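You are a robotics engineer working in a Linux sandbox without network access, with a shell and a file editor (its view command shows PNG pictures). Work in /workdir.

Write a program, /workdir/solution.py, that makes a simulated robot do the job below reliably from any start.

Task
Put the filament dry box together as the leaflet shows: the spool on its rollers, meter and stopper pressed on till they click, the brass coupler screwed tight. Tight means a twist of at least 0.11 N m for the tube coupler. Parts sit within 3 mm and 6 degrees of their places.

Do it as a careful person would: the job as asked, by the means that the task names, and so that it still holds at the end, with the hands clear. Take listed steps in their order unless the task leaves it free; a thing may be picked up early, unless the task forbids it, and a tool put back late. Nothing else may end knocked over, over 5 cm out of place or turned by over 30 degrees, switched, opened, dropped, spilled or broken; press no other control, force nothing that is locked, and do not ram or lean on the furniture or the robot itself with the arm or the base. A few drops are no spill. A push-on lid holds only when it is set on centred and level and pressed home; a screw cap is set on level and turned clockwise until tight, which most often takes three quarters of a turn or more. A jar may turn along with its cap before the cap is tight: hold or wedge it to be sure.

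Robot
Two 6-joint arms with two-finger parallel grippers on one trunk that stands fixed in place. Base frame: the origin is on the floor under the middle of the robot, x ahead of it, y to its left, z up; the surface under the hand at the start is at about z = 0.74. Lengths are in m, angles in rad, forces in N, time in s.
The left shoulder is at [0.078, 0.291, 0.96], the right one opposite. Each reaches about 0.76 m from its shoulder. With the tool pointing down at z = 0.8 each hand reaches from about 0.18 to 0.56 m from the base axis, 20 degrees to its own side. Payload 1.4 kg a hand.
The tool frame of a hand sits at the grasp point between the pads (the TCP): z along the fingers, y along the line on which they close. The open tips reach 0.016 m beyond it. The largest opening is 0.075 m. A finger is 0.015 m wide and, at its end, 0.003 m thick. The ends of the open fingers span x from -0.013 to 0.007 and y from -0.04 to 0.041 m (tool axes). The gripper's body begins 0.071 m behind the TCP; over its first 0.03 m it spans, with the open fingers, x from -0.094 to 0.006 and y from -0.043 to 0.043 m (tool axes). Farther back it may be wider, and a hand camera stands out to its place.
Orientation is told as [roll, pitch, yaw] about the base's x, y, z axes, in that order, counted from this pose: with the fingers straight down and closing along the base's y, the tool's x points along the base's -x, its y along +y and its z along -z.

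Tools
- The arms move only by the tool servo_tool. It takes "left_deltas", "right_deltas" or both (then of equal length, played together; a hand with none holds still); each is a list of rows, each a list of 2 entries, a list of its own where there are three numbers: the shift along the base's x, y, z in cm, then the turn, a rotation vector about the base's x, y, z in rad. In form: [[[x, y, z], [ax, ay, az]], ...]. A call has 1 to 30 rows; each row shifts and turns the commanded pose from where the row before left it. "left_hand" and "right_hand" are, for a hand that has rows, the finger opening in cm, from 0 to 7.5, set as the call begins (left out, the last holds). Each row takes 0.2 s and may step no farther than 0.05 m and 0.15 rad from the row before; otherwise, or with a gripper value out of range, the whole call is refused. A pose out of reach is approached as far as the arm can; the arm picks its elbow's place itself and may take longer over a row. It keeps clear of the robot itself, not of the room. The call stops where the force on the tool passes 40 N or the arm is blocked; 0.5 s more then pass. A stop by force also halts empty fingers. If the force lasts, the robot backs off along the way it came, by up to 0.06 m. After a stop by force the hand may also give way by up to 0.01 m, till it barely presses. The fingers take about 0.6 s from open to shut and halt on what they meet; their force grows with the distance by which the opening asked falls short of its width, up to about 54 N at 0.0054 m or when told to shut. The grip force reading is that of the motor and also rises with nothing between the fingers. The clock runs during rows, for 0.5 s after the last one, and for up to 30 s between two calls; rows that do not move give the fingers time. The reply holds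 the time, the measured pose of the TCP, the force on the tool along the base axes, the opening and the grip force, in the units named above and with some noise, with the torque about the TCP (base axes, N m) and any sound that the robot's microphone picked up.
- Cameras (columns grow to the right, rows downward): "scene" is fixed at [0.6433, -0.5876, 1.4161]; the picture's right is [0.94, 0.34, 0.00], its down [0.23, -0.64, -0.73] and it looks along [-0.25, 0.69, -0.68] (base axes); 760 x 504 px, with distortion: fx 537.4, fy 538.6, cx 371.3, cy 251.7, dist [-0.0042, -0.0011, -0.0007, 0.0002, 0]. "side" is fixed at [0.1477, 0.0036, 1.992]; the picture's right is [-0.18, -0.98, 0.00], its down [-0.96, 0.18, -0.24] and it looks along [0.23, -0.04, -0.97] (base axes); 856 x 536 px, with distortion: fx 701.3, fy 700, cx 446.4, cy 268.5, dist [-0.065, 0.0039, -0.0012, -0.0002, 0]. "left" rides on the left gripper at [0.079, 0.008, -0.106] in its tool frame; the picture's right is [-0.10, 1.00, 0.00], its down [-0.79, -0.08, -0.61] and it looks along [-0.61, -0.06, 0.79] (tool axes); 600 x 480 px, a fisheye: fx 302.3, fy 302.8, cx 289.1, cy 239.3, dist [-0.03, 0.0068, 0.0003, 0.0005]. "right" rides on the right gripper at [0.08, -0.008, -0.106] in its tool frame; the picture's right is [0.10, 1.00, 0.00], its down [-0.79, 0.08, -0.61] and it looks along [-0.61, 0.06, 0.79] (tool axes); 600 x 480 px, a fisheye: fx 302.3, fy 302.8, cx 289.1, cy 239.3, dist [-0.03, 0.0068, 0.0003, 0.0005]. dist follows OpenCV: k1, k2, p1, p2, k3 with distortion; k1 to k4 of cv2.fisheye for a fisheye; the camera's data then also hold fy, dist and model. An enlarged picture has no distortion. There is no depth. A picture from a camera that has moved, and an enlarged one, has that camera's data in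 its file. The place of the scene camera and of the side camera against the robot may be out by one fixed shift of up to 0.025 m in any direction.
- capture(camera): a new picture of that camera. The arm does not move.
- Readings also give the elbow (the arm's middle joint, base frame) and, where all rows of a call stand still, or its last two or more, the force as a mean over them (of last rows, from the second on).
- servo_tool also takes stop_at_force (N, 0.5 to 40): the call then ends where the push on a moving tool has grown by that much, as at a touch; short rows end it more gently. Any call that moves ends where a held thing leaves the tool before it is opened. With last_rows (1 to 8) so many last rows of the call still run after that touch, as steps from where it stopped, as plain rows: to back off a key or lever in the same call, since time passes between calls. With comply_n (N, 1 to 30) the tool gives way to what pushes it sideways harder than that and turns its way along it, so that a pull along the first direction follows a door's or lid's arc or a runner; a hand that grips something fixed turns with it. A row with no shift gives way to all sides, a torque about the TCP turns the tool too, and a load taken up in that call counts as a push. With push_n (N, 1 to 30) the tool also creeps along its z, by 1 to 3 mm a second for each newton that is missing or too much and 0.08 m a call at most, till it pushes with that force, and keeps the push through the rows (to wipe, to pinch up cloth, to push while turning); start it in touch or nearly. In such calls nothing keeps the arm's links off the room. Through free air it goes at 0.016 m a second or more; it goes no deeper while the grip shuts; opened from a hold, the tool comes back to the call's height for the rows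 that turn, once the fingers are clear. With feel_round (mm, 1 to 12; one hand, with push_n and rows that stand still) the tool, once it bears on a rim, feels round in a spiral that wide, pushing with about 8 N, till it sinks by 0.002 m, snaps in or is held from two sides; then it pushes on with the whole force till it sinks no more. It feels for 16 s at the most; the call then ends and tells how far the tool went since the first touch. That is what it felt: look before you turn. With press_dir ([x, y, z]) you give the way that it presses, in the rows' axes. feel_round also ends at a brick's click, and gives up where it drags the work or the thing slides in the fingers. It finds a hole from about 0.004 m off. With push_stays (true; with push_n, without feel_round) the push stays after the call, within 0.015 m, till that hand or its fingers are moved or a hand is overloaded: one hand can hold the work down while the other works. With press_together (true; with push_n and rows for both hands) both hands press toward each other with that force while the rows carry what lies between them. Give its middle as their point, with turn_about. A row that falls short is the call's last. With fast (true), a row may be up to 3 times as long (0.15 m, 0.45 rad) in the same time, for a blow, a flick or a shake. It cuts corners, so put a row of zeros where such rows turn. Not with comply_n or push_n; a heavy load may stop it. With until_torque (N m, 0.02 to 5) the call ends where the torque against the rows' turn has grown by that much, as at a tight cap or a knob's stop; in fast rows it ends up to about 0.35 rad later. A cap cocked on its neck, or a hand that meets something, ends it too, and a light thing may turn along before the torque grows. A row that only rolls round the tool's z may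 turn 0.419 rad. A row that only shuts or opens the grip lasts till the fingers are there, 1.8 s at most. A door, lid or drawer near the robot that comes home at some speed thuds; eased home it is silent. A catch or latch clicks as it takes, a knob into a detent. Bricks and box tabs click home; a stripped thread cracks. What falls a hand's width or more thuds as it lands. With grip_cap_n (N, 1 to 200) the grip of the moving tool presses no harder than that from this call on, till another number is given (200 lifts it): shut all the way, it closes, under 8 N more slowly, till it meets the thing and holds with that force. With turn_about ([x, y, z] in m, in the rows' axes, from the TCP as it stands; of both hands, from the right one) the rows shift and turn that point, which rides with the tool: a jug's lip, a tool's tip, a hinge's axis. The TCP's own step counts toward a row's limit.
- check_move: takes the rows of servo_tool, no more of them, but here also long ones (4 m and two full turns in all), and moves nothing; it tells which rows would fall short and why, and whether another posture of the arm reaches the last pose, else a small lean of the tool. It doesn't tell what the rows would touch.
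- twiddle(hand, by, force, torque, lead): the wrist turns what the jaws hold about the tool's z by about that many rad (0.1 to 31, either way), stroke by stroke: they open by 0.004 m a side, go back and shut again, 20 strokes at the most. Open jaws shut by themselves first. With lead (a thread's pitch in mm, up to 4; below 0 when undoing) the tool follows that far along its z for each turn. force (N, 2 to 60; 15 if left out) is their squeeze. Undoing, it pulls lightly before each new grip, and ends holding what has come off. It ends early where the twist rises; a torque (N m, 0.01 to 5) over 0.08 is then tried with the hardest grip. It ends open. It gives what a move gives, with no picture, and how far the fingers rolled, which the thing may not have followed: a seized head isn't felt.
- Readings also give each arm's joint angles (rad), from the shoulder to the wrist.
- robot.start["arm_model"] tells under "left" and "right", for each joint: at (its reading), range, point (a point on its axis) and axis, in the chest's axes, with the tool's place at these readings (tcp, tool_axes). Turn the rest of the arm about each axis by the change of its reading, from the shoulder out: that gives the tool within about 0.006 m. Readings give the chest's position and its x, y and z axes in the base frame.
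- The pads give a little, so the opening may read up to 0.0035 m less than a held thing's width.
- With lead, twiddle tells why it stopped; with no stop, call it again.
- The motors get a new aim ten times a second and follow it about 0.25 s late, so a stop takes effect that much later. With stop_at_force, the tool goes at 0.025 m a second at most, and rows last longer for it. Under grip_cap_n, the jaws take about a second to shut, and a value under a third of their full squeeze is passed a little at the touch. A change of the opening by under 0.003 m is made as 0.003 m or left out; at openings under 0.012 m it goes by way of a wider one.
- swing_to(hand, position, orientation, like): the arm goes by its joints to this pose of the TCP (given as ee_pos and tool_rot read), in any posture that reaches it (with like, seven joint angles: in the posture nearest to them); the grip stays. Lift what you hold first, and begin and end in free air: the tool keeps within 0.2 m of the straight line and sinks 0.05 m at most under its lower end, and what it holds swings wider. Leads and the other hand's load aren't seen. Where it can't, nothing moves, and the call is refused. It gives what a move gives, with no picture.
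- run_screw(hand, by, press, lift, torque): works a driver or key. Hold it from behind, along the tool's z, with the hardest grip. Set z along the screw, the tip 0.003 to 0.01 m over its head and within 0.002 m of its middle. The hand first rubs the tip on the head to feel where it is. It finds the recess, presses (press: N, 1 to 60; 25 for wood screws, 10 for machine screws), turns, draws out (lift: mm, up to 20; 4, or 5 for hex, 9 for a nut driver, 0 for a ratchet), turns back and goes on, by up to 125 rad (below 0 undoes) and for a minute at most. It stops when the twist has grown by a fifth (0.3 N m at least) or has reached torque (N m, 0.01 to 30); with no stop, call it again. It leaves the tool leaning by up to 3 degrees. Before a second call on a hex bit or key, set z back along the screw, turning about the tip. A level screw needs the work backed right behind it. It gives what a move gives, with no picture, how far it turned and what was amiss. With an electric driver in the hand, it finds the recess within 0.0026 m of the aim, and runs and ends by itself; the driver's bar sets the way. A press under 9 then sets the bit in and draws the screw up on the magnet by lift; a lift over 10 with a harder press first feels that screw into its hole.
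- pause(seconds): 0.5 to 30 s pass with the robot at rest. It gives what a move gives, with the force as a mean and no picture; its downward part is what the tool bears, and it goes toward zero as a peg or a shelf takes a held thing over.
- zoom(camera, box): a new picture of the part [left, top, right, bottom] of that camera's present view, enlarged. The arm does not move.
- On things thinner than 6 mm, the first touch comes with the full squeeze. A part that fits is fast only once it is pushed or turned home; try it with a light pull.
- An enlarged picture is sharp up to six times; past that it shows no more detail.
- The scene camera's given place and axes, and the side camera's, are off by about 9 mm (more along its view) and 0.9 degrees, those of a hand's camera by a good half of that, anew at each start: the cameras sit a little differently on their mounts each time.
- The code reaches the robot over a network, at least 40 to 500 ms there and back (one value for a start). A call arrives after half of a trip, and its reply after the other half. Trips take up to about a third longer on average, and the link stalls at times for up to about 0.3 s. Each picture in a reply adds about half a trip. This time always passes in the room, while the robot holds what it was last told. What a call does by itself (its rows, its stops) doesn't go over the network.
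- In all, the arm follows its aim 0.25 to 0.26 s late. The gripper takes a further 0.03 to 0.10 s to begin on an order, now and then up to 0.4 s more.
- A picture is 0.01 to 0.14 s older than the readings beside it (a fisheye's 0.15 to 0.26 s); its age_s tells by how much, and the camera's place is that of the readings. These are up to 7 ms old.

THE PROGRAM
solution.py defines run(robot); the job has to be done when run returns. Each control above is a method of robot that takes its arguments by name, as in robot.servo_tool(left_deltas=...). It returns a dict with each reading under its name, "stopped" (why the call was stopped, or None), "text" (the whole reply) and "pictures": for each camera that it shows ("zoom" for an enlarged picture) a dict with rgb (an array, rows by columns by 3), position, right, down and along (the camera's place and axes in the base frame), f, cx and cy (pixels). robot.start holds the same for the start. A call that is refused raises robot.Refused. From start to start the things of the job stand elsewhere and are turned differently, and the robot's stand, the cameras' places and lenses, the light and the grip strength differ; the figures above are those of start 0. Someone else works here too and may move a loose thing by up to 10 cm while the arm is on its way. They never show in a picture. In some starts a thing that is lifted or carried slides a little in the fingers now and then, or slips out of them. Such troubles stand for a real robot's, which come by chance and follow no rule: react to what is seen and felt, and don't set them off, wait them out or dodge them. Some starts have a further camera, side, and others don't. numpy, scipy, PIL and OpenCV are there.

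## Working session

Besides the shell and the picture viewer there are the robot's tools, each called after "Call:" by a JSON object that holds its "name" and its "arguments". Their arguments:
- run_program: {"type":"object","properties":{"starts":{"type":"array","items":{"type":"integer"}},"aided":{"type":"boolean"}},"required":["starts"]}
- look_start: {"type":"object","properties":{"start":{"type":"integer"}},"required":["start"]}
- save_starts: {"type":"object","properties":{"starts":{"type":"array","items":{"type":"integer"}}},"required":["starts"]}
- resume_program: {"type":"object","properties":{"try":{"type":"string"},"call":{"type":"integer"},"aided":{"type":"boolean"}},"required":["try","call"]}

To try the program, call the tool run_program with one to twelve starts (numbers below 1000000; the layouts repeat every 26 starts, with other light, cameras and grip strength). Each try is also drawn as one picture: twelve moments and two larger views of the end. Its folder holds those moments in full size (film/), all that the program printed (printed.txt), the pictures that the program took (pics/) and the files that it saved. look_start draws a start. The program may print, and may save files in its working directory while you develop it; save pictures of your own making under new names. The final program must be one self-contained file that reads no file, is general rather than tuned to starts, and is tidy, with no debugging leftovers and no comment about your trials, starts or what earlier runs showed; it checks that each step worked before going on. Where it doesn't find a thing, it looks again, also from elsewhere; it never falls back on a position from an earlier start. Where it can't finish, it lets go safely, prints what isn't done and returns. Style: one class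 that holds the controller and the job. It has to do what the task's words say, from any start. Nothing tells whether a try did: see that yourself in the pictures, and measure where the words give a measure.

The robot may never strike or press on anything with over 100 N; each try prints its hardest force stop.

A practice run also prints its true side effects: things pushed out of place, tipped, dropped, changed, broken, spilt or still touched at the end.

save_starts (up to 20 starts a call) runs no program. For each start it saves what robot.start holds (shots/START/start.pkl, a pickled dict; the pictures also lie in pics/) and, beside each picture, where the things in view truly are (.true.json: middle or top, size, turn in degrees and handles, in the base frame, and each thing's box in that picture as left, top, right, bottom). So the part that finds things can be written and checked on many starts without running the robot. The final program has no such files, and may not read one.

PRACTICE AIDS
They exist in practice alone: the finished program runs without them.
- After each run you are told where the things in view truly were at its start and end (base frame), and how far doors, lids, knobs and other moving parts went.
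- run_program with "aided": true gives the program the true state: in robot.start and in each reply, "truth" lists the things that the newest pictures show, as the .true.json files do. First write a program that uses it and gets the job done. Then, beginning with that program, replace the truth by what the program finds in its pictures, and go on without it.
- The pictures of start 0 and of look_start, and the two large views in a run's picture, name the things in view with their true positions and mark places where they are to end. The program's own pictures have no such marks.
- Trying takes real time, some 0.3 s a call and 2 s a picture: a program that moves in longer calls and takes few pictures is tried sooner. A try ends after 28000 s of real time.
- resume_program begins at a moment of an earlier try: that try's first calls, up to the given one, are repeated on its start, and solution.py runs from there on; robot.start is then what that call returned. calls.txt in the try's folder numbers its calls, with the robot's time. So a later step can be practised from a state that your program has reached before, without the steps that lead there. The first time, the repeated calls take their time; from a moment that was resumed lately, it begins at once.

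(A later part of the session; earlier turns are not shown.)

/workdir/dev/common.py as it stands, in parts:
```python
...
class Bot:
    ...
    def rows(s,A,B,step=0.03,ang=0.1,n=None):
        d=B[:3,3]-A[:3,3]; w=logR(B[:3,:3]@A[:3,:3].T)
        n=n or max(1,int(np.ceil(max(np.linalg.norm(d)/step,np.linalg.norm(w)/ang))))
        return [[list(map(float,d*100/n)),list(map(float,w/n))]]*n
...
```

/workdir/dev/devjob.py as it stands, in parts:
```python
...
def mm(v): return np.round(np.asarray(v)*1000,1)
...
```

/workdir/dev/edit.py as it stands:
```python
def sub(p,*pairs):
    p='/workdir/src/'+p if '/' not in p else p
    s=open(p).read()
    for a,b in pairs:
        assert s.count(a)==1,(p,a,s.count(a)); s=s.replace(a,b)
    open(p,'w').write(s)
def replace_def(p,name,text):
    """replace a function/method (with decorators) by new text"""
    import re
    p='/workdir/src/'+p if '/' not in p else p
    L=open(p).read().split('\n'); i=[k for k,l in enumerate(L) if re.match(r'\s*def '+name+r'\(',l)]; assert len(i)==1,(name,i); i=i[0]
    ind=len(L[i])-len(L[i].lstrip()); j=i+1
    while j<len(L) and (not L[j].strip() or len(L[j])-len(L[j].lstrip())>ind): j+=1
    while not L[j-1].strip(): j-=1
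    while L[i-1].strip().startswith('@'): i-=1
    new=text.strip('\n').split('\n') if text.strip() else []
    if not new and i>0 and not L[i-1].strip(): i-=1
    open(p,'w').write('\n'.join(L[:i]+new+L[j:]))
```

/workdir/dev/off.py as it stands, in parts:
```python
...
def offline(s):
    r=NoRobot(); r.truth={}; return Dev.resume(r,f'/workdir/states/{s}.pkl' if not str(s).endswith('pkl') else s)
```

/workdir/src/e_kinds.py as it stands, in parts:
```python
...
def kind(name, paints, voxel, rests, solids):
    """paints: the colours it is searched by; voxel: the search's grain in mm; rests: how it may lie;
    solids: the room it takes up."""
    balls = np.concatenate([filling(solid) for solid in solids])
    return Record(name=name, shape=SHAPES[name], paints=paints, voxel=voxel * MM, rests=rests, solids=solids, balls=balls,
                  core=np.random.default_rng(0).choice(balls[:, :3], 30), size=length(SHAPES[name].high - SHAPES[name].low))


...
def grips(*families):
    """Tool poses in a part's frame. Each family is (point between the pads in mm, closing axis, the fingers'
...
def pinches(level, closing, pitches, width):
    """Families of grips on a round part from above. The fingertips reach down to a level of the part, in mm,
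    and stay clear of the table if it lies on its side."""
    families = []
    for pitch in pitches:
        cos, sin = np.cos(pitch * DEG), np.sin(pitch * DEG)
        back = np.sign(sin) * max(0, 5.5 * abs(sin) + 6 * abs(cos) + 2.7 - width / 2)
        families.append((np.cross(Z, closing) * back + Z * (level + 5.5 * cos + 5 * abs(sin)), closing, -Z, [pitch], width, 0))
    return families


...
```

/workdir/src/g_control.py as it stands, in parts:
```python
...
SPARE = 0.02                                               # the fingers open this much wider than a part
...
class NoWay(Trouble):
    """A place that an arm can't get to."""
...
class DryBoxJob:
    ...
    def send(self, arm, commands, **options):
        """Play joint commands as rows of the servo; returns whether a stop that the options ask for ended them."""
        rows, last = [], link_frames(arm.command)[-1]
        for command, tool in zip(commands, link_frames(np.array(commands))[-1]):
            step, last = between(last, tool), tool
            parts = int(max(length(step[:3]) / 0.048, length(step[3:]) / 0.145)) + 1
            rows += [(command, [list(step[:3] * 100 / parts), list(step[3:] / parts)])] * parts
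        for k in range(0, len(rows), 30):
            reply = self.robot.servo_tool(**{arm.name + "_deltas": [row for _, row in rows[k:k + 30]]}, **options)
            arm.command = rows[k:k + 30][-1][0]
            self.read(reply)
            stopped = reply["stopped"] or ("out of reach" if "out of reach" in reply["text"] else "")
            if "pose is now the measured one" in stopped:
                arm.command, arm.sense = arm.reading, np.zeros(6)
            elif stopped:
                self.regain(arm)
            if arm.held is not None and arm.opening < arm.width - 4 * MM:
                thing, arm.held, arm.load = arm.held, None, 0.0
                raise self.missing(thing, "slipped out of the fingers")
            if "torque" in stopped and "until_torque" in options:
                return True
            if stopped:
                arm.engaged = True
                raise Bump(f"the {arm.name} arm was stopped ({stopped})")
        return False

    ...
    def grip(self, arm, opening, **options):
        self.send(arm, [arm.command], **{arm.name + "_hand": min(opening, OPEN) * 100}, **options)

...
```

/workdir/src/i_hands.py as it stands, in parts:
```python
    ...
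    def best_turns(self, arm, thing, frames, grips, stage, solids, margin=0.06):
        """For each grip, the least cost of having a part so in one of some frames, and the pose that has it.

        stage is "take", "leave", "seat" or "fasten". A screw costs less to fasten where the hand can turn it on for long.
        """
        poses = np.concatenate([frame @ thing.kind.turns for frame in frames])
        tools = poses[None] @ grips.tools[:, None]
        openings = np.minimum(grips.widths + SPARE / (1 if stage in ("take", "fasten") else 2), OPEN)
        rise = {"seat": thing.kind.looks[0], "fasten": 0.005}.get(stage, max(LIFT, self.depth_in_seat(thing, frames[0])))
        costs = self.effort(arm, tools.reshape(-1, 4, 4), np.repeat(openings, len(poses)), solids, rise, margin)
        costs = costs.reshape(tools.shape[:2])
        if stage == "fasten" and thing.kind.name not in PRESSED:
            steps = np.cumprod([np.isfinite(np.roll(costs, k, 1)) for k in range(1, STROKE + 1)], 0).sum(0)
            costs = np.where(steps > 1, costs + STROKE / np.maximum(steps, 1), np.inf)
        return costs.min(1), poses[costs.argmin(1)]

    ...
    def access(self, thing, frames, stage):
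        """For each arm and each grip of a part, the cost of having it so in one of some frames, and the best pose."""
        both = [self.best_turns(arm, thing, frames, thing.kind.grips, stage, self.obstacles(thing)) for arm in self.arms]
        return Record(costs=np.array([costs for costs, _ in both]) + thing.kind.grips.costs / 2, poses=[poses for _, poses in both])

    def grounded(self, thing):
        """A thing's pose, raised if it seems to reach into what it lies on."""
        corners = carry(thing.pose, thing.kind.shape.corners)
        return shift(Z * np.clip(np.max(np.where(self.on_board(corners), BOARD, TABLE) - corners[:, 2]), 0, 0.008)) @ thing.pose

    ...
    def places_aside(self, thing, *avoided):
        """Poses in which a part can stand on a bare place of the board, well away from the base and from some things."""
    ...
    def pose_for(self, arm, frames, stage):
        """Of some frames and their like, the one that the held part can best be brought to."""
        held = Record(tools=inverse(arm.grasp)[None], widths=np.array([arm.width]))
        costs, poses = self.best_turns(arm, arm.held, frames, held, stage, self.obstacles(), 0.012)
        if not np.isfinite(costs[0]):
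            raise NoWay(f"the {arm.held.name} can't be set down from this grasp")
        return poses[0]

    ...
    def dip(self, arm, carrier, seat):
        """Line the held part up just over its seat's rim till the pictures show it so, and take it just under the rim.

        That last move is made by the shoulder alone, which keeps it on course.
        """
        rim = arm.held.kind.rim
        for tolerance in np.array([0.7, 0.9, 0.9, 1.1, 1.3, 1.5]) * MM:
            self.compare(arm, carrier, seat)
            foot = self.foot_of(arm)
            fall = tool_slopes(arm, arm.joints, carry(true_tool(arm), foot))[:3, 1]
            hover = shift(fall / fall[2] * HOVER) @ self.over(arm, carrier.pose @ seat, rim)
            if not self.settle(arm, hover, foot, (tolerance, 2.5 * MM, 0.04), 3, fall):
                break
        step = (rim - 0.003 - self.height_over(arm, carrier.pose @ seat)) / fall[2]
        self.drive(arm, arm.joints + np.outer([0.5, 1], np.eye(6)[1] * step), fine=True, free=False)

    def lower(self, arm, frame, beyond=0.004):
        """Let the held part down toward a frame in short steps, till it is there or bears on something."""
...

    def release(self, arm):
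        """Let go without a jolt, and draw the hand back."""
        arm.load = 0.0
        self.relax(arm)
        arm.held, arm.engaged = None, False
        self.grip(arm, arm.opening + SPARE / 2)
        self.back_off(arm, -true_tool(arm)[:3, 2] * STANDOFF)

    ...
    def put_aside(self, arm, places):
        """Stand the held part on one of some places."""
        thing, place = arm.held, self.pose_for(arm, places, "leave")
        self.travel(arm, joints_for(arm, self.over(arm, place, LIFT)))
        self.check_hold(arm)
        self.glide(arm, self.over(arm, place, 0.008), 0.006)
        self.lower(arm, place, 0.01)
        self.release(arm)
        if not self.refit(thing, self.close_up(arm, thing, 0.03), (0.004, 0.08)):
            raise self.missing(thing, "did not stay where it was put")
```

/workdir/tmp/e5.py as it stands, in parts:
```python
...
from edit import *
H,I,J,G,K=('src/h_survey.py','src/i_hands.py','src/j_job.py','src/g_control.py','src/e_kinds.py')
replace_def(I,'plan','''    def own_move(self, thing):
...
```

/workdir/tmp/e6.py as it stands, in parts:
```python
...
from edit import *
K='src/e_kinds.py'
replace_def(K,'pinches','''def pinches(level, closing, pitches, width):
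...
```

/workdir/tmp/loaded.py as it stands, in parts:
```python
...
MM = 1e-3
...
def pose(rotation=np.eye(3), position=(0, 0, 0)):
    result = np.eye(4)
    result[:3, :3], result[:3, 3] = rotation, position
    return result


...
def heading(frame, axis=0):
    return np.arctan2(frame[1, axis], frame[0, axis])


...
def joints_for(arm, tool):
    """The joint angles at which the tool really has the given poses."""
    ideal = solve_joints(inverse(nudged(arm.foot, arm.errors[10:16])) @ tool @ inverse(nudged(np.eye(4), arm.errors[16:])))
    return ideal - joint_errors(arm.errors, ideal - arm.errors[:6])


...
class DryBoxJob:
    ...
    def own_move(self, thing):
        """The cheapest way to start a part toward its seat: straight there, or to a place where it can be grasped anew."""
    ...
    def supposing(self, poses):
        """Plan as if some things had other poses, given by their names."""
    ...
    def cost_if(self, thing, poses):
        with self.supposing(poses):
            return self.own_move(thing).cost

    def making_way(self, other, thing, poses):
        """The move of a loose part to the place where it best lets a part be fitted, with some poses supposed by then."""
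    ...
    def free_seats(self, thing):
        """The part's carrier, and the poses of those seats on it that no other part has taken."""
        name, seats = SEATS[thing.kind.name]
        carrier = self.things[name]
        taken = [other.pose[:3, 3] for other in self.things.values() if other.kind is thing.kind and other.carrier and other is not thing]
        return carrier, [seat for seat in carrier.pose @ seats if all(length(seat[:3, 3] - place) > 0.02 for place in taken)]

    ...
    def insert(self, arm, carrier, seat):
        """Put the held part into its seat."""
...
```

```bash
cd /workdir && cat src/j_job.py; cat solution.py; cat dev/devjob.py
```

```text
    # ------------------------------------------------------------ the job

    def free_seats(self, thing):
        """The part's carrier, and the poses of those seats on it that no other part has taken."""
        name, seats = SEATS[thing.kind.name]
        carrier = self.things[name]
        taken = [other.pose[:3, 3] for other in self.things.values() if other.kind is thing.kind and other.carrier and other is not thing]
        return carrier, [seat for seat in carrier.pose @ seats if all(length(seat[:3, 3] - place) > 0.02 for place in taken)]

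    def misfit(self, thing):
        """How far a part is from the nearest of its free seats: aside, up or down, and turned."""
        poses = np.concatenate([seat @ thing.kind.turns for seat in self.free_seats(thing)[1]])
        centre = thing.kind.shape.centre
        offsets = carry_each(poses, centre[None])[:, 0] - carry(thing.pose, centre)
        angles = length(turn_of(poses @ inverse(thing.pose)))
        if len(thing.kind.turns) >= len(ROUND):
            angles = np.arccos(np.clip(poses[:, :3, 2] @ thing.pose[:3, 2], -1, 1))
        misfits = np.c_[length(offsets[:, :2]), np.abs(offsets[:, 2]), angles]
        return misfits[(misfits / thing.kind.leeway).max(1).argmin()]

    def rate(self, thing):
        """Note whether a part is seated; one that was so before is given more leeway."""
        if (self.misfit(thing) < thing.kind.leeway * (2 if thing.carrier or thing.fast or thing.turned else 1)).all():
            thing.carrier = self.free_seats(thing)[0]
        else:
            thing.carrier, thing.fast, thing.turned = None, False, 0.0

    def judge(self, arm, thing):
        """Rate a part from a picture of it and its carrier together; returns False if it isn't seen there."""
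        view = self.close_up(arm, thing, 0.03)
        self.track(self.free_seats(thing)[0], view)
        seen = self.refit(thing, view)
        self.rate(thing)
        return seen

    def inspect(self, parts):
        """Judge some parts from above, from a second place those that seem amiss; returns the ones not seen."""
        carrier, unseen = self.free_seats(parts[-1])[0], []
        model = carrier.kind.shape
        outline = carry(carrier.pose, block(*np.c_[model.low, model.high][:2], (model.high[2],)))
        for arm in sorted(self.arms, key=lambda arm: -arm.side * carrier.pose[1, 3]):
            tops = [[*thing.pose[:2, 3], carry(thing.pose, thing.kind.shape.corners)[:, 2].max() + 0.005] for thing in parts]
            with contextlib.suppress(NoWay):
                self.choose(arm)
                self.vantage(arm, np.r_[tops, outline], np.ones(len(parts) + len(outline)), (0.2, 0.33))
                self.track(carrier, self.close_up(arm, carrier))
                unseen = [thing for thing in parts if not self.judge(arm, thing)]
                parts = [thing for thing in parts if thing.carrier is None or thing in unseen]
            if not parts:
                break
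        return unseen

    def insert(self, arm, carrier, seat):
        """Put the held part into its seat."""
        thing, kind = arm.held, arm.held.kind
        seat = inverse(carrier.pose) @ self.pose_for(arm, [carrier.pose @ seat], "seat")
        self.travel(arm, joints_for(arm, self.over(arm, carrier.pose @ seat, kind.looks[0])))
        for height in kind.looks[1:]:
            self.compare(arm, carrier, seat)
            arm.engaged = True
            self.glide(arm, self.over(arm, carrier.pose @ seat, height), 0.007)
        for _ in range(4):
            self.dip(arm, carrier, seat)
            self.lower(arm, carrier.pose @ seat)
            self.compare(arm, carrier, seat)
            if self.entered(thing):
                return
            self.glide(arm, self.over(arm, carrier.pose @ seat, kind.looks[-1] + 0.003), 0.006)
        raise self.missing(carrier, f"doesn't take the {thing.name}")

    def entered(self, thing):
        """Whether a held part is so far in its seat that it can't miss it."""
        return (self.misfit(thing) < np.maximum(thing.kind.leeway, [5 * MM, min(0.6 * thing.kind.rim, 6.5 * MM), 10 * DEG])).all()

    def twist(self, arm, step, rows, torque):
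        """Turn the held coupler clockwise by so much a row, as far as there is room; returns whether a torque stopped it."""
        thing, start = arm.held, true_tool(arm)
        axis, angles = shift(thing.pose[:3, 3]), np.arange(rows + 1) * step
        tools = axis @ spins(Z, -angles) @ inverse(axis) @ start
        tools[:, 2, 3] -= PITCH * angles / (2 * np.pi)
        path = joints_for(arm, tools)
        free = joint_room(path) > 0.02
        free[free] = arm_clearance(arm, path[free], hand_balls(arm.width + SPARE / 2), self.obstacles()) > -0.003
        path = path[:1 + np.append(free[1:], False).argmin()] - path[0] + arm.joints
        stopped = len(path) > 1 and self.drive(arm, path[1:], free=False, until_torque=torque)
        thing.turned += angles[length(path - arm.joints).argmin()] / (2 * np.pi)
        return stopped

    def screw(self, arm):
        """Give the held coupler one stroke, slowly wherever it resists; returns whether it is tight."""
        self.grip(arm, 0, grip_cap_n=HARD)
        stops = 0
        while stops < 2:
            stops = stops + 1 if self.twist(arm, SLOW, 28, TWIST) else 0
            if not stops and not self.twist(arm, BRISK, 100, SNUG):
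                return False
            self.relax(arm)
        return True

    def leave(self, arm):
        """Let go of a part in its seat, and see how it lies."""
        thing = arm.held
        self.release(arm)
        if not self.judge(arm, thing) and not (thing.fast or thing.turned):
            raise self.missing(thing, "did not stay where it was put")

    def advance(self, thing):
        """Make the next move toward a part's being home."""
        plan, self.heard = self.plan(thing), ""
        arm = plan.arm
        self.grasp(plan)
        if plan.carrier is self.board:
            self.lift(arm)
            return self.put_aside(arm, [self.board.pose @ plan.seat])
        if thing.carrier is None:
            self.lift(arm)
            self.insert(arm, plan.carrier, plan.seat)
        if thing.kind.name in FASTENED:
            thing.fast = self.bear_down(arm, self.foot_of(arm)) if thing.kind.name in PRESSED else self.screw(arm)
        self.leave(arm)

    def free_hands(self):
        """Let go of a part that is in its seat, and put any other aside."""
        for arm in self.arms:
            if arm.held is None:
                if arm.engaged:
                    self.release(arm)
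            elif arm.held.carrier or self.entered(arm.held):
                self.leave(arm)
            else:
                if arm.engaged:
                    self.lift(arm)
                self.put_aside(arm, self.places_aside(arm.held))

    def clear_up(self):
        """Get the hands free and find what is lost."""
        self.free_hands()
        while self.lost:
            thing = self.lost[0]
            self.find(thing)
            self.lost = [other for other in self.lost if other is not thing]
            if thing.kind.name in SEATS:
                if (self.misfit(thing) < 3 * thing.kind.leeway).all():
                    self.inspect([thing])
                self.rate(thing)

    def install(self, thing):
        """Work on a part till it is home; a stroke that gets the coupler on doesn't count as an attempt."""
        attempts = 0
        while self.lost or not is_home(thing):
            if attempts == ATTEMPTS or thing.turned > MOST_TURNS:
                raise Trouble(f"the {thing.name} could not be fitted")
            turned = thing.turned
            try:
                self.clear_up()
                if not is_home(thing):
                    self.advance(thing)
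            except Trouble as trouble:
                print(f"Trying again: {trouble}.")
            attempts += thing.turned < turned + 0.04

    def assemble(self):
        """Take the leaflet's steps in their order, checking the parts of each before they are covered."""
        for names in STEPS:
            parts = [self.things[name] for name in names]
            for _ in range(3):
                for thing in parts:
                    self.install(thing)
                self.lost += self.inspect(parts)
                if not self.lost and all(map(is_home, parts)):
                    break
            if not all(map(is_home, parts)):
                raise Trouble("a part doesn't stay in its seat")

    def withdraw(self):
        """Leave nothing in the hands, and take them clear."""
        with contextlib.suppress(Trouble):
            self.free_hands()
        for arm in self.arms:
            with contextlib.suppress(Trouble):
                if arm.held is not None:
                    self.lower(arm, shift(Z * (TABLE - arm.held.pose[2, 3])) @ arm.held.pose)
                    self.release(arm)
            with contextlib.suppress(Trouble):
                self.park(arm)

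    def run(self):
        try:
            self.survey()
            self.assemble()
        except Trouble as trouble:
            print(f"Giving up: {trouble}.")
        self.withdraw()
        undone = [name for name in PARTS if name not in self.things or not is_home(self.things[name])]
        print("Not done: " + ", ".join(undone) + "." if undone else "The dry box is put together.")


def run(robot):
    DryBoxJob(robot).run()
import sys; sys.path.insert(0,'/workdir/dev')
from devjob import *
class X(Dev):
    def survey(s):
        super().survey(); s.save('survey')
    def screw(s,arm):
        r=super().screw(arm)
        if r:
            s.log('PROBE')
            axis=shift(arm.held.pose[:3,3]); T=true_tool(arm); q=arm.joints; c=arm.command
            for k in range(1,9):
                goal=c+joints_for(arm,axis@spin(-Z*k*0.012)@inverse(axis)@T)-joints_for(arm,T)
                s.send(arm,[goal]*3); s.log('  probe',k*12,'turned',mm(between(T,true_tool(arm))[5]),'T',mm(arm.torque).round(),s.tr())
                if 'crack' in s.heard: break
        return r
def run(robot):
    sys.stdout=open('log.txt','w',buffering=1)
    job=X(Tap(robot))
    try: job.run()
    except Exception: traceback.print_exc(file=sys.stdout)
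    finally: job.robot.save(); job.save('end')
"""logging subclass + checkpoints"""
from harness import *
import harness, io
class P(pickle.Pickler):
    def persistent_id(s,o):
        if isinstance(o,Record) and 'voxel' in vars(o): return o.name
class U(pickle.Unpickler):
    def persistent_load(s,p): return KINDS[p]
def mm(v): return np.round(np.asarray(v)*1000,1)
_fit=harness.fit; LAST=[None]
def fit_logged(*a,**k):
    LAST[0]=_fit(*a,**k); return LAST[0]
harness.fit=fit_logged
_cand=harness.candidates
def cand_logged(kind,views,area,levels,things,*a):
    t0=time.process_time(); r=_cand(kind,views,area,levels,things,*a)
    print('    cand',kind.name,len(levels),'levels',f'{time.process_time()-t0:.0f}s',[(round(c.support*100),round(c.score*100),mm(c.pose[:3,3]).round().astype(int).tolist()) for c in r[:3]]); return r
harness.candidates=cand_logged
class Dev(DryBoxJob):
    verbose=1
    def log(s,*a): print(f'[{s.robot.n} {s.robot.t:.0f}s]',*a)
    def save(s,tag):
        d={k:v for k,v in vars(s).items() if k not in('robot','reply','heard','_v','_press')}
        for v in s.views: v.cache={}
        if tag!='survey': d['views']=[]
        d['_n']=s.robot.n; d['_truth']=s.robot.truth
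        P(open(f'state_{tag}.pkl','wb')).dump(d); s.log('checkpoint',tag)
    @classmethod
    def resume(cls,tap,path):
        s=cls.__new__(cls); d=U(open(path,'rb')).load(); tap.n=d.pop('_n'); tap.truth={**d.pop('_truth'),**tap.truth}
        vars(s).update(d); s.robot=tap; s.heard=''; s.reply=tap.start
        for t in s.things.values(): t.fast=getattr(t,'fast',False); t.turned=getattr(t,'turned',0.)
        return s
    def shot(s,tag,view,items):
        cv2.imwrite(f'o_{s.robot.n:04d}_{tag}.jpg',overlay(view,items)[...,::-1])
    def refit(s,thing,view,*a,**k):
        p=thing.pose; r=super().refit(thing,view,*a,**k); f=LAST[0]
        s.log('  refit',thing.name,f'sup {f.support:.2f} seen {f.seen:.2f} moved',mm(between(p,f.pose)))
        s.shot(thing.name.replace(' ',''),view,[(thing.kind.shape,f.pose)]); return r
    def best_fit(s,*a):
        LAST[0]=r=super().best_fit(*a); return r
    def rate(s,thing):
        super().rate(thing); m=s.misfit(thing); s.log('  rate',thing.name,mm(m[:2]),f'{m[2]/DEG:.1f}deg',thing.carrier is not None,thing.fast,f'{thing.turned:.2f}')
    def entered(s,thing):
        r=super().entered(thing); m=s.misfit(thing); s.log('  entered',r,mm(m[:2]),f'{m[2]/DEG:.1f}deg',s.truth_rel(thing.kind.name)); return r
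    def inspect(s,parts):
        s.log('INSPECT',[p.name for p in parts]); return super().inspect(parts)
    def close_up(s,*a):
        s._v=super().close_up(*a); return s._v
    def check_hold(s,arm):
        g=arm.grasp; super().check_hold(arm); f=LAST[0]
        s.log('  hold',f'open {arm.opening*1000:.1f} sup {f.support:.2f} seen {f.seen:.2f} moved',mm(between(g,arm.grasp)))
        s.shot('hold',s._v,[(arm.held.kind.shape,f.pose)])
    def off(s,arm,frame): return mm(arm.held.pose[:3,3]-frame[:3,3])
    def dip(s,arm,carrier,seat):
        super().dip(arm,carrier,seat); s.log('  dip: off',s.off(arm,carrier.pose@seat),'rim',mm(arm.held.kind.rim))
    def bear_down(s,arm,point):
        s._press=(true_tool(arm),point); r=super().bear_down(arm,point); s._press=None; return r
    _press=None
    def send(s,arm,*a,**k):
        r=super().send(arm,*a,**k)
        if s._press:
            T,p=s._press; N=true_tool(arm); s.log('   press',mm(carry(N,p)-carry(T,p)),mm(between(T,N)[3:]),'F',arm.force,'T',mm(arm.torque),'lead',mm(arm.command-arm.joints).round())
        return r
    def drive(s,arm,*a,**k):
        p=true_tool(arm); r=super().drive(arm,*a,**k)
        if 'until_torque' in k: s.log('  stroke',k['until_torque'],r,len(a[0]),mm(between(p,true_tool(arm))),'F',arm.force,'T',mm(arm.torque),s.tr())
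        return r
    def tr(s):
        T=s.robot.truth; return [(T[n][0]['yaw'],T[n][0]['centre'][2]) for n in('coupler','hood') if n in T]
    def install(s,thing):
        if is_home(thing) and not s.lost: return
        super().install(thing); s.log('PLACED',thing.name,s.truth_rel(thing.kind.name))
    def settle(s,arm,goal,point=PAD,*a,**k):
        n=s.robot.n; fl=k.get('fall',a[2] if len(a)>2 else Z)
        def e():
            d=carry(goal,point)-carry(true_tool(arm),point); d[:2]-=fl[:2]/fl[2]*d[2]; return mm(np.r_[d,between(true_tool(arm),goal)[3:]])
        e0=e()
        r=super().settle(arm,goal,point,*a,**k); s.log('  settle',e0[:3],'->',e(),s.robot.n-n,'steps'); return r
    def find(s,thing):
        s.log('FIND',thing.name,mm(thing.pose[:3,3])); super().find(thing); s.log('  found',mm(centre_of(thing)),'z-axis',thing.pose[:3,2].round(2).tolist(),[(t['centre'],t['tilt']) for t in s.robot.truth.get(thing.kind.name,[])])
    def grasp(s,plan):
        thing=plan.thing; t=thing.pose@plan.grip; s.log('TAKE',thing.name,plan.arm.name,f'cost {plan.cost:.2f} width {plan.width*1000:.0f} tilt {np.arccos(-t[2,2])/DEG:.0f} to {plan.carrier.name}'); super().grasp(plan)
    def lower(s,arm,frame,*a):
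        n=s.robot.n; super().lower(arm,frame,*a); s.log('  lower: off',s.off(arm,frame),'F',arm.force,s.robot.n-n,'steps')
    def read(s,reply):
        super().read(reply); s.watch()
        t=reply.get('text','')
        if reply.get('stopped') or 'heard' in t or 'out of reach' in t: s.log('  !!',[l.replace('; the commanded pose is now the measured one','.') for l in t.split('\n') if not l.startswith(('left_','right_','chest','t:','left joints','right joints'))])
    def watch(s):
        old=getattr(s,'_seen',None) or {}; s._seen={k:[np.array(t['centre']) for t in v] for k,v in s.robot.truth.items()}
        busy=[a.held.kind.name for a in s.arms if a.held is not None]; last=getattr(s,'_busy',{}); last.update({b:s.robot.n for b in busy}); s._busy=last
        for k,v in s._seen.items():
            for p in v:
                if k in old and len(old[k])==len(v) and s.robot.n-last.get(k,-9)>1 and min(length(p-o) for o in old[k])>0.006: s.log('  MOVED',k,'to',mm(p),'from',[mm(o).tolist() for o in old[k]])
    def truth_rel(s,name):
        T=s.robot.truth; b=T['base'][0]; B=standing(np.array(b['centre'])-[0,0,.0145],b['yaw']*DEG)
        return [(mm(carry(inverse(B),t['centre'])).tolist(),t['yaw']-b['yaw'],t['tilt']) for t in T.get(name,[])]
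def start(robot,state=None):
    sys.stdout=open('log.txt','w',buffering=1)
    tap=Tap(robot); return Dev.resume(tap,state) if state else Dev(tap)
```

```bash
cd /workdir
cp -r src bak/src_s9a && python3 - <<'E'
import sys; sys.path.insert(0,'dev')
from edit import *
sub('src/e_kinds.py',("np.cross(Z, closing) * back +","np.cross(closing, Z) * back +"))
sub('src/i_hands.py',("(tolerance, 2.5 * MM, 0.04), 3, fall)","(tolerance, 2.5 * MM, 0.04), 5, fall)"))
E
cat tmp/d1.py tmp/p2.py dev/off.py dev/harness.py; time python3 tmp/d1.py 8:stopper 16:stopper 23:stopper
```

```text
import sys; sys.path.insert(0,'/workdir/dev')
from off import *
ims=[];names=[]
for a in sys.argv[1:]:
    s,n=a.split(':'); n=n.replace('_',' '); job=offline(s); th=job.things[n]
    vs=best_views(job.views,carry(th.pose,th.kind.core),job.others(th),1)
    v=vs[0]; im=overlay(v,[(th.kind.shape,th.pose)],3); c=(project(v.lens,carry(inverse(v.pose),centre_of(th)))+.5)*3
    h=int(3*302*(.075+th.kind.size/2)/length(centre_of(th)-v.pose[:3,3]))
    ims.append(cv2.getRectSubPix(im,(2*h,2*h),(float(c[0]),float(c[1])))); names.append(a)
    print(a,mm(th.pose[:3,3]).round(),'z',th.pose[:3,2].round(2).tolist(),'near:',end=' ')
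    b=np.c_[carry(th.pose,th.kind.balls[:,:3])]
    for o in [*job.things.values(),job.board]:
        if o is not th:
            d=min((distance_to(s,b)-th.kind.balls[:,3]).min() for s in placed(o.kind.solids[o is job.board:],o.pose))
            if d<.06: print(o.name,round(d*1000),end='; ')
    g=th.kind.grips; T=((job.grounded(th)@th.kind.turns)[None]@g.tools[:,None]).reshape(-1,4,4); op=np.repeat(np.minimum(g.widths+SPARE,OPEN),len(th.kind.turns))
    print('| reach',[int(np.isfinite(job.effort(a_,T,op,[],.03)).sum()) for a_ in job.arms],'floor',[int(np.isfinite(job.effort(a_,T,op,job.obstacles(*job.things.values()),.03)).sum()) for a_ in job.arms],'all',[int(np.isfinite(job.effort(a_,T,op,job.obstacles(th),.03)).sum()) for a_ in job.arms])
mont(ims,4,375,'/workdir/tmp/m.png',names)
import sys; sys.path.insert(0,'/workdir/dev')
from off import *
for s in sys.argv[1:]:
    job=offline(s); line=f'{s:>2} '; t0=time.process_time(); job.orient(job.things['meter'],job.views)
    for n in PARTS:
        th=job.things[n]; line+='| '+n[:3]+' '
        for k in range(6):
            try:
                p=job.next_move(th) if hasattr(job,'next_move') else job.plan(th)
            except Trouble:
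                job.lost=[]; c,ss=job.free_seats(th); line+=f'NONE({np.isfinite(job.access(th,[job.grounded(th)],"take").costs).sum()},{np.isfinite(job.access(th,ss,"seat").costs).sum()}) '; th.pose=ss[0]; th.carrier=c; break
            a=p.thing.pose@p.grip; b=p.carrier.pose@p.seat@p.grip; line+=('' if p.thing is th else p.thing.name[:3]+':')+f'{p.arm.name[0]}{p.cost:.1f}/{np.arccos(min(1,-a[2,2]))/DEG:.0f}'+('H' if abs(p.width-.0475)<1e-4 else '')+' '
            p.thing.pose=p.carrier.pose@p.seat
            if p.carrier is not job.board: th.carrier=p.carrier; break
    try: line+=f'| turn {job.plan(th).cost:.1f}'
    except Trouble: line+='| turn NONE'
    print(line,round(time.process_time()-t0),flush=True)
"""offline jobs from saved survey states"""
from devjob import *
class NoRobot: n=0; t=0; truth={}; start={}
def offline(s):
    r=NoRobot(); r.truth={}; return Dev.resume(r,f'/workdir/states/{s}.pkl' if not str(s).endswith('pkl') else s)
"""dev harness: loads src/*.py, records replies, replays them"""
import sys,os,glob,pickle,time,traceback,shutil
os.environ.setdefault('OPENBLAS_NUM_THREADS','1')
sys.path.insert(0,'/workdir/dev')
SRC=os.environ.get('SRC','/workdir/src')
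SOURCE=''.join(open(f).read() for f in sorted(glob.glob(SRC+'/[a-y]*.py')))
def load(text,name):
    open(name,'w').write(text); exec(compile(text,name,'exec'),globals())
load(SOURCE,os.path.abspath('loaded.py') if '/runs/' in os.getcwd() else '/workdir/tmp/loaded.py')
cv2.setNumThreads(1)
np.set_printoptions(suppress=True,precision=1,linewidth=170)
NAMES={'roller base':'base','clear hood':'hood','sample spool':'spool','spool roller':'roller','desiccant cartridge':'cartridge','humidity meter':'meter','outlet stopper':'stopper','tube coupler':'coupler','dry box leaflet':'leaflet','shirt basket':'basket'}
class Tap:
    """wraps the robot; keeps replies (without pixels) and the newest truth"""
    def __init__(s,robot):
        s.r=robot; s.start=robot.start; s.Refused=robot.Refused; s.log=[]; s.truth={}; s.n=0; s.t=0; s.note(robot.start)
    def note(s,r):
        s.t=r.get('t',s.t); new={}
        for t in r.get('truth') or []:
            if t['name'] in NAMES: new.setdefault(NAMES[t['name']],[]).append(t)
        for k,v in new.items():
            if k in('roller','cartridge') and len(v)<2:
                v=v+sorted(s.truth.get(k,[]),key=lambda t:-length(np.subtract(t['centre'],v[0]['centre'])))[:1]
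            s.truth[k]=v
    def __getattr__(s,name):
        def f(**k):
            s.n+=1
            try: r=getattr(s.r,name)(**k)
            except s.Refused as e: s.log.append((name,k,str(e))); raise
            c=dict(r)
            if 'pictures' in c: c['pictures']={a:{x:y for x,y in p.items() if x!='rgb'} for a,p in c['pictures'].items()}
            s.log.append((name,k,c)); s.note(r); return r
        return f
    def save(s): pickle.dump(dict(start=dict(s.start),log=s.log),open('tape.pkl','wb'))
class Done(BaseException): pass
class Replay:
    class Refused(Exception): pass
    def __init__(s,folder,stop=10**9):
        d=pickle.load(open(folder+'/tape.pkl','rb')); s.start=d['start']; s.log=d['log']; s.i=0; s.folder=folder; s.stop=stop
        s.files=[f for f in sorted(glob.glob(folder+'/pics/*.png'),key=lambda f:int(os.path.basename(f).split('_')[0])) if not os.path.basename(f).startswith('000_')]
        s.files=s.files[-sum(len(r.get('pictures') or {}) for _,_,r in s.log if not isinstance(r,str)):]
    def __getattr__(s,name):
        def f(**k):
            if s.i>=min(len(s.log),s.stop): raise Done('end of tape')
            n,kk,r=s.log[s.i]; s.i+=1
            if n!=name: raise Done(f'diverged at {s.i}: {name} vs {n}')
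            if isinstance(r,str): raise s.Refused(r)
            r=dict(r)
            if r.get('pictures'): r['pictures']={a:{**p,'rgb':cv2.imread(s.files.pop(0))[...,::-1].copy()} for a,p in r['pictures'].items()}
            return r
        return f
def centre_of(thing,frame=None):
    frame=thing.pose if frame is None else frame
    return carry(frame,thing.kind.shape.centre)
def overlay(view,items,k=1,crop=False):
    im=np.clip(view.rgb.astype(np.float32)*170/np.exp(view.tone[1]),0,255).astype(np.uint8)
    im=cv2.resize(im,None,fx=k,fy=k,interpolation=cv2.INTER_CUBIC); allp=[]
    for n,(model,frame) in enumerate(items):
        pixel=length(carry(frame,model.centre)-view.pose[:3,3])/view.lens['f']
        e=visible_edges(model,frame,view,max(.3*MM,pixel*.5),int(np.clip(length(model.high-model.low)/pixel*k*1.2,60,900)),[it for j,it in enumerate(items) if j!=n])
        px=(project(view.lens,carry(inverse(view.pose)@frame,e.points))+.5)*k-.5; allp.append(px)
        for x,y in px: cv2.circle(im,(int(x*16),int(y*16)),16,(255,0,255),-1,cv2.LINE_AA,4)
    if crop and sum(map(len,allp))>5:
        a=np.concatenate(allp); c=(a.min(0)+a.max(0))/2; h=int((a.max(0)-a.min(0)).max()*.6+12)
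        im=cv2.getRectSubPix(im,(2*h,2*h),(float(int(c[0]))+.5,float(int(c[1]))+.5))
    return im
from mont import mont
8:stopper [186.  32. 750.] z [0.96, 0.27, -0.08] near: | reach [59, 34] floor [4, 8] all [4, 4]
16:stopper [592. -46. 749.] z [-1.0, 0.02, 0.02] near: leaflet 26; | reach [151, 147] floor [3, 7] all [0, 2]
23:stopper [ 185. -206.  748.] z [0.99, 0.01, -0.11] near: board 45; | reach [18, 69] floor [1, 2] all [1, 2]
real	0m1.258s
user	0m1.035s
sys	0m0.126s
```

```bash
cd /workdir && (python3 tmp/p2.py 16 8 23 0 1 2 3 4 > tmp/pa.txt 2>&1 & python3 tmp/p2.py 5 6 7 9 12 13 14 21 22 > tmp/pb.txt 2>&1; wait; cat tmp/pa.txt tmp/pb.txt)
```

```text
16 | rol r0.1/1 | rol r0.1/15 | car r0.0/2 | car r0.6/30 | spo met:r0.5/19 r4.8/1H r0.0/5 | hoo r1.3/40 | sto NONE(0,24) | met r0.5/20 | cou r0.2/1 | turn 3.5 8
 8 | rol r0.5/25 | rol r0.8/20 | car r0.3/19 | car r8.4/51 r4.7/50 l0.2/0 | spo r0.0/1 | hoo l1.0/41 | sto r3.1/15 | met l2.4/3 l0.3/10 | cou r0.8/20 | turn 2.5 15
23 | rol r0.0/2 | rol r4.1/38 r0.1/0 | car l0.5/12 | car r0.1/9 | spo sto:r3.4/16 r0.0/0 | hoo l1.0/40 | sto r1.9/30 | met r0.3/2 | cou r0.7/14 | turn 2.4 12
 0 | rol r0.4/10 | rol r0.5/11 | car r1.6/52 | car r0.8/31 | spo sto:r1.7/30 r0.2/5 | hoo l1.5/51 | sto r0.8/30 | met r0.6/25 | cou l0.6/19 | turn 4.6 5
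 1 | rol r0.8/29 | rol r0.6/8 | car r0.6/29 | car r6.4/2 r4.0/50 l0.0/0 | spo r0.1/1 | hoo l0.7/34 | sto l0.6/18 | met l0.8/30 | cou l0.2/0 | turn 2.6 6
 2 | rol r0.3/16 | rol r0.9/18 | car r0.3/5 | car l3.7/40 l0.2/20 | spo r0.5/5 | hoo l1.4/49 | sto l0.9/30 | met r0.6/20 | cou l0.5/20 | turn 4.3 4
 3 | rol r0.6/24 | rol spo:r4.2/7H r1.3/31 | car l0.0/1 | car l2.6/31 | spo l0.1/5 | hoo l1.0/40 | sto l0.9/29 | met r3.0/29 l0.3/10 | cou l1.5/17 | turn 6.5 10
 4 | rol r0.4/18 | rol r0.8/20 | car l0.1/9 | car l1.4/39 | spo r0.5/13 | hoo l1.0/40 | sto l0.6/19 | met l1.5/31 | cou l0.4/9 | turn 3.5 3
 5 | rol r0.4/14 | rol r0.9/15 | car r0.1/9 | car l1.5/40 | spo r0.2/3 | hoo l0.7/35 | sto l0.3/0 | met l0.7/30 | cou l0.4/3 | turn 2.9 3
 6 | rol r0.0/2 | rol r0.7/10 | car r0.0/1 | car r0.6/21 | spo met:r0.6/19 r4.8/10H r0.0/0 | hoo r0.5/30 | sto r0.5/12 | met r0.2/0 | cou r0.3/1 | turn 3.6 7
 7 | rol r1.0/23 | rol l0.6/15 | car r0.3/19 | car l0.5/20 | spo cou:l1.1/22 r5.3/14H l0.2/0 | hoo l2.5/49 | sto r2.3/50 | met l0.8/27 | cou l0.4/10 | turn 3.6 8
 9 | rol r1.5/20 | rol r2.2/32 | car r0.8/30 | car hoo:l5.0/25 r3.6/60 | spo r6.1/9H r1.2/5 | hoo l4.9/25 l1.5/50 | sto l1.1/29 | met r1.4/41 | cou l0.7/27 | turn 5.3 17
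12 | rol r0.3/7 | rol r0.0/1 | car r0.0/1 | car r0.5/19 | spo r0.0/1 | hoo r0.7/30 | sto r0.3/1 | met r0.7/19 | cou r0.3/9 | turn 2.4 3
13 | rol l0.3/10 | rol r0.2/15 | car l2.4/10 l0.1/10 | car l2.7/20 l0.2/10 | spo r0.3/5 | hoo l0.4/24 | sto l0.2/3 | met l0.7/19 | cou l0.5/12 | turn 4.4 7
14 | rol r0.2/10 | rol r0.3/17 | car l0.0/1 | car r0.7/31 | spo r0.1/1 | hoo l0.7/33 | sto l1.0/23 | met l2.4/8 l0.2/0 | cou l0.9/22 | turn 5.0 5
21 | rol r0.2/14 | rol r0.2/6 | car r0.2/19 | car r1.9/20 | spo r0.0/1 | hoo r1.1/35 | sto r0.3/2 | met r0.5/8 | cou r1.1/29 | turn 2.5 3
22 | rol r0.2/4 | rol r0.9/31 | car r0.2/1 | car r0.3/20 | spo r0.0/3 | hoo r1.5/30 | sto r0.4/10 | met r0.2/2 | cou r0.7/18 | turn 4.8 3
```

```bash
cd /workdir && python3 - <<'E'
import sys; sys.path.insert(0,'dev')
from edit import *
sub('src/i_hands.py',
 ('stage is "take", "leave", "seat" or "fasten".','stage is "take", "seat" or "fasten".'),
 ('SPARE / (1 if stage in ("take", "fasten") else 2)','SPARE / (2 if stage == "seat" else 1)'),
 ('def release(self, arm):','def release(self, arm, spare=SPARE / 2):'),
 ('self.grip(arm, arm.opening + SPARE / 2)','self.grip(arm, arm.opening + spare)'),
 ('self.pose_for(arm, places, "leave")','self.pose_for(arm, places, "take")'),
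 ('''        self.lower(arm, place, 0.01)
        self.release(arm)''','''        self.lower(arm, place, 0.01)
        self.release(arm, SPARE)'''))
sub('src/g_control.py',
 ('''            reply = self.robot.servo_tool(**{arm.name + "_deltas": [row for _, row in rows[k:k + 30]]}, **options)
''','''            try:
                reply = self.robot.servo_tool(**{arm.name + "_deltas": [row for _, row in rows[k:k + 30]]}, **options)
            except self.robot.Refused as refusal:
                raise NoWay(f"a move of the {arm.name} arm was refused ({refusal})") from refusal
'''))
E
grep -h "cand " runs/02[0-5]*/log.txt | awk '{print $2, $6, $7}' | sort | awk '{a[$1]=a[$1]" "$2$3} END{for(k in a) print k, a[k]}' | tr -d '[(' ; cat > tmp/d2.py <<'E'
import sys; sys.path.insert(0,'/workdir/dev')
from off import *
job=offline(16); th=job.things['stopper']
taking=job.access(th,[job.grounded(th)],'take'); print(np.argwhere(np.isfinite(taking.costs)),taking.costs[np.isfinite(taking.costs)])
for a,k in np.argwhere(np.isfinite(taking.costs)):
    T=taking.poses[a][k]@th.kind.grips.tools[k]; print(T[:3,:3].round(2).tolist(), th.kind.grips.widths[k], joints_for(job.arms[a],T).round(2).tolist())
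for pl in job.places_aside(th,th,th):
    st=job.access(th,[pl],'take'); print(mm(pl[:3,3]),pl[:3,2].round(1),(st.costs+taking.costs).min())
for n,t in job.things.items(): print(n,mm(t.pose[:3,3]),round(heading(t.pose)/DEG))
print('board',mm(job.board.pose[:3,3]),heading(job.board.pose)/DEG)
E
python3 tmp/d2.py
```

```text
basket  23,44, 27,51, 29,49, 29,50, 32,55, 36,59,
board  41,76, 45,67, 45,72, 47,83, 48,83, 53,85,
coupler  10,20, 10,23, 10,24, 10,25, 10,26, 10,27, 11,18, 11,21, 12,22, 12,27, 12,28, 13,30, 15,27, 37,67, 41,75, 42,76, 43,71, 46,80, 47,78, 6,20, 6,20, 6,21, 60,86, 7,27, 8,23, 8,23, 8,25, ] ] ] ] ]
cartridge  24,64, 35,76, 36,78, 38,79, 38,80, 39,81, 40,76, 41,76, 41,79, 43,82, 43,85, 45,88,
meter  57,94, 68,109, 71,111, 71,116, 72,110, 72,116,
stopper  54,93, 58,94, 66,108, 72,110, 84,124, 84,125,
spool  30,62, 34,65, 38,63, 42,58, 43,74, 44,76,
roller  24,66, 28,69, 33,73, 37,74, 44,83, 48,80, 48,86, 51,87, 51,87, 56,90, 66,105, 68,107,
leaflet  60,86, 63,90, 70,101, 70,98, 72,100, 79,104,
hood  18,48, 18,48, 26,58, 28,46, 29,62, 29,74, 33,65, 33,80, 34,75, 35,63, 44,91, 45,93, 51,95, 6,36, 6,36,
[[ 1 13]
 [ 1 28]] [1.2 1.5]
[[-0.87, 0.02, 0.49], [0.01, 1.0, -0.01], [-0.49, -0.0, -0.87]] 0.017 [0.48, 1.25, 0.75, 0.67, -0.24, 0.42]
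[[-0.87, 0.02, 0.49], [0.01, 1.0, -0.01], [-0.49, -0.0, -0.87]] 0.017 [0.47, 1.29, 0.68, 0.7, -0.24, 0.42]
[ 300.1 -213.7  754.6] [0. 0. 1.] inf
[293.   86.2 754.7] [0. 0. 1.] inf
[292.  131.2 754.7] [0. 0. 1.] inf
[ 300.1 -213.7  755.3] [1. 0. 0.] inf
[293.   86.2 755.4] [1. 0. 0.] inf
[292.  131.2 755.5] [1. 0. 0.] inf
[ 300.1 -213.7  755.3] [0. 1. 0.] inf
[293.   86.2 755.4] [0. 1. 0.] inf
[292.  131.2 755.5] [0. 1. 0.] inf
[ 300.1 -213.7  755.3] [-1.  0.  0.] inf
[293.   86.2 755.4] [-1.  0.  0.] inf
[292.  131.2 755.5] [-1.  0.  0.] inf
[ 300.1 -213.7  755.3] [-0. -1.  0.] 1.7341127035976822
[293.   86.2 755.4] [-0. -1.  0.] 1.776715943149044
[292.  131.2 755.5] [-0. -1.  0.] 1.881478831888331
base [ 462.6 -103.9  746.7] 92
hood [452.7 101.  746.5] 1
leaflet [634.2  12.3 747.1] -7
spool [ 551.8 -436.   795. ] 74
basket [ 470.4 -592.   743.6] 174
meter [ 557.6 -154.7  755. ] 128
stopper [592.  -45.9 748.8] -175
coupler [ 285.1 -125.7  757.2] 1
roller 1 [ 361.3 -272.5  759.3] -74
roller 2 [ 359.9 -411.3  749.6] 53
cartridge 1 [ 333.1 -151.3  777.4] -178
cartridge 2 [310.3  -7.5 777.1] 169
board [ 432.6 -105.6  740.8] -88.64593353528271
```

```bash
cd /workdir && cat > tmp/d2.py <<'E'
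import sys; sys.path.insert(0,'/workdir/dev')
from off import *
job=offline(16); th=job.things['stopper']
for n in PARTS[:4]:
    t=job.things[n]; c,ss=job.free_seats(t); t.pose=ss[0]; t.carrier=c
fin={name: job.free_seats(job.things[name])[1][0] for name in ("spool", "hood")}
for pl in job.places_aside(th,th,th):
    with job.supposing({**fin,'stopper':pl}):
        c,seats=job.free_seats(th)
        tk=job.access(th,[pl],'take'); se=job.access(th,seats,'seat'); p=job.own_move(th)
        print(mm(pl[:3,3]),pl[:3,2].round(1),np.isfinite(tk.costs).sum(1),np.isfinite(se.costs).sum(1),(tk.costs+se.costs).min(),p.cost)
print(job.making_way(th,th,fin).cost,[job.cost_if(th,{**fin,'hood':s}) for s in job.free_seats(job.things['hood'])[1]])
E
python3 tmp/d2.py
```

```text
[ 344.4 -182.7  754.5] [0. 0. 1.] [ 8 11] [10 12] 0.6566899274134732 0.6566899274134732
[325.2  -3.1 754.6] [0. 0. 1.] [11 11] [10 12] 0.6555957620675326 0.6555957620675326
[292.  131.2 754.7] [0. 0. 1.] [ 9 11] [10 12] 0.6537874180249039 0.6537874180249039
[ 344.4 -182.7  755.3] [1. 0. 0.] [3 3] [10 12] inf 5.192024367451953
[325.2  -3.1 755.4] [1. 0. 0.] [2 3] [10 12] inf 4.826976681801557
[292.  131.2 755.5] [1. 0. 0.] [7 6] [10 12] 1.9091094804423168 1.9091094804423168
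[ 344.4 -182.7  755.3] [0. 1. 0.] [ 8 10] [10 12] 2.3090374936211493 2.3090374936211493
[325.2  -3.1 755.4] [0. 1. 0.] [11  8] [10 12] 3.1651833202498927 3.1651833202498927
[292.  131.2 755.5] [0. 1. 0.] [11  8] [10 12] inf 4.838354145771388
[ 344.4 -182.7  755.3] [-1.  0.  0.] [5 4] [10 12] 2.666558625026667 2.666558625026667
[325.2  -3.1 755.4] [-1.  0.  0.] [2 3] [10 12] inf 4.615143722473564
[292.  131.2 755.5] [-1.  0.  0.] [5 6] [10 12] 3.7489856855143606 3.7489856855143606
[ 344.4 -182.7  755.3] [-0. -1.  0.] [ 4 14] [10 12] 2.1809874775789337 2.1809874775789337
[325.2  -3.1 755.4] [-0. -1.  0.] [ 8 12] [10 12] 1.9516061068738146 1.9516061068738146
[292.  131.2 755.5] [-0. -1.  0.] [11 12] [10 12] 1.9063405117451724 1.9063405117451724
inf [np.float64(inf), np.float64(inf)]
```

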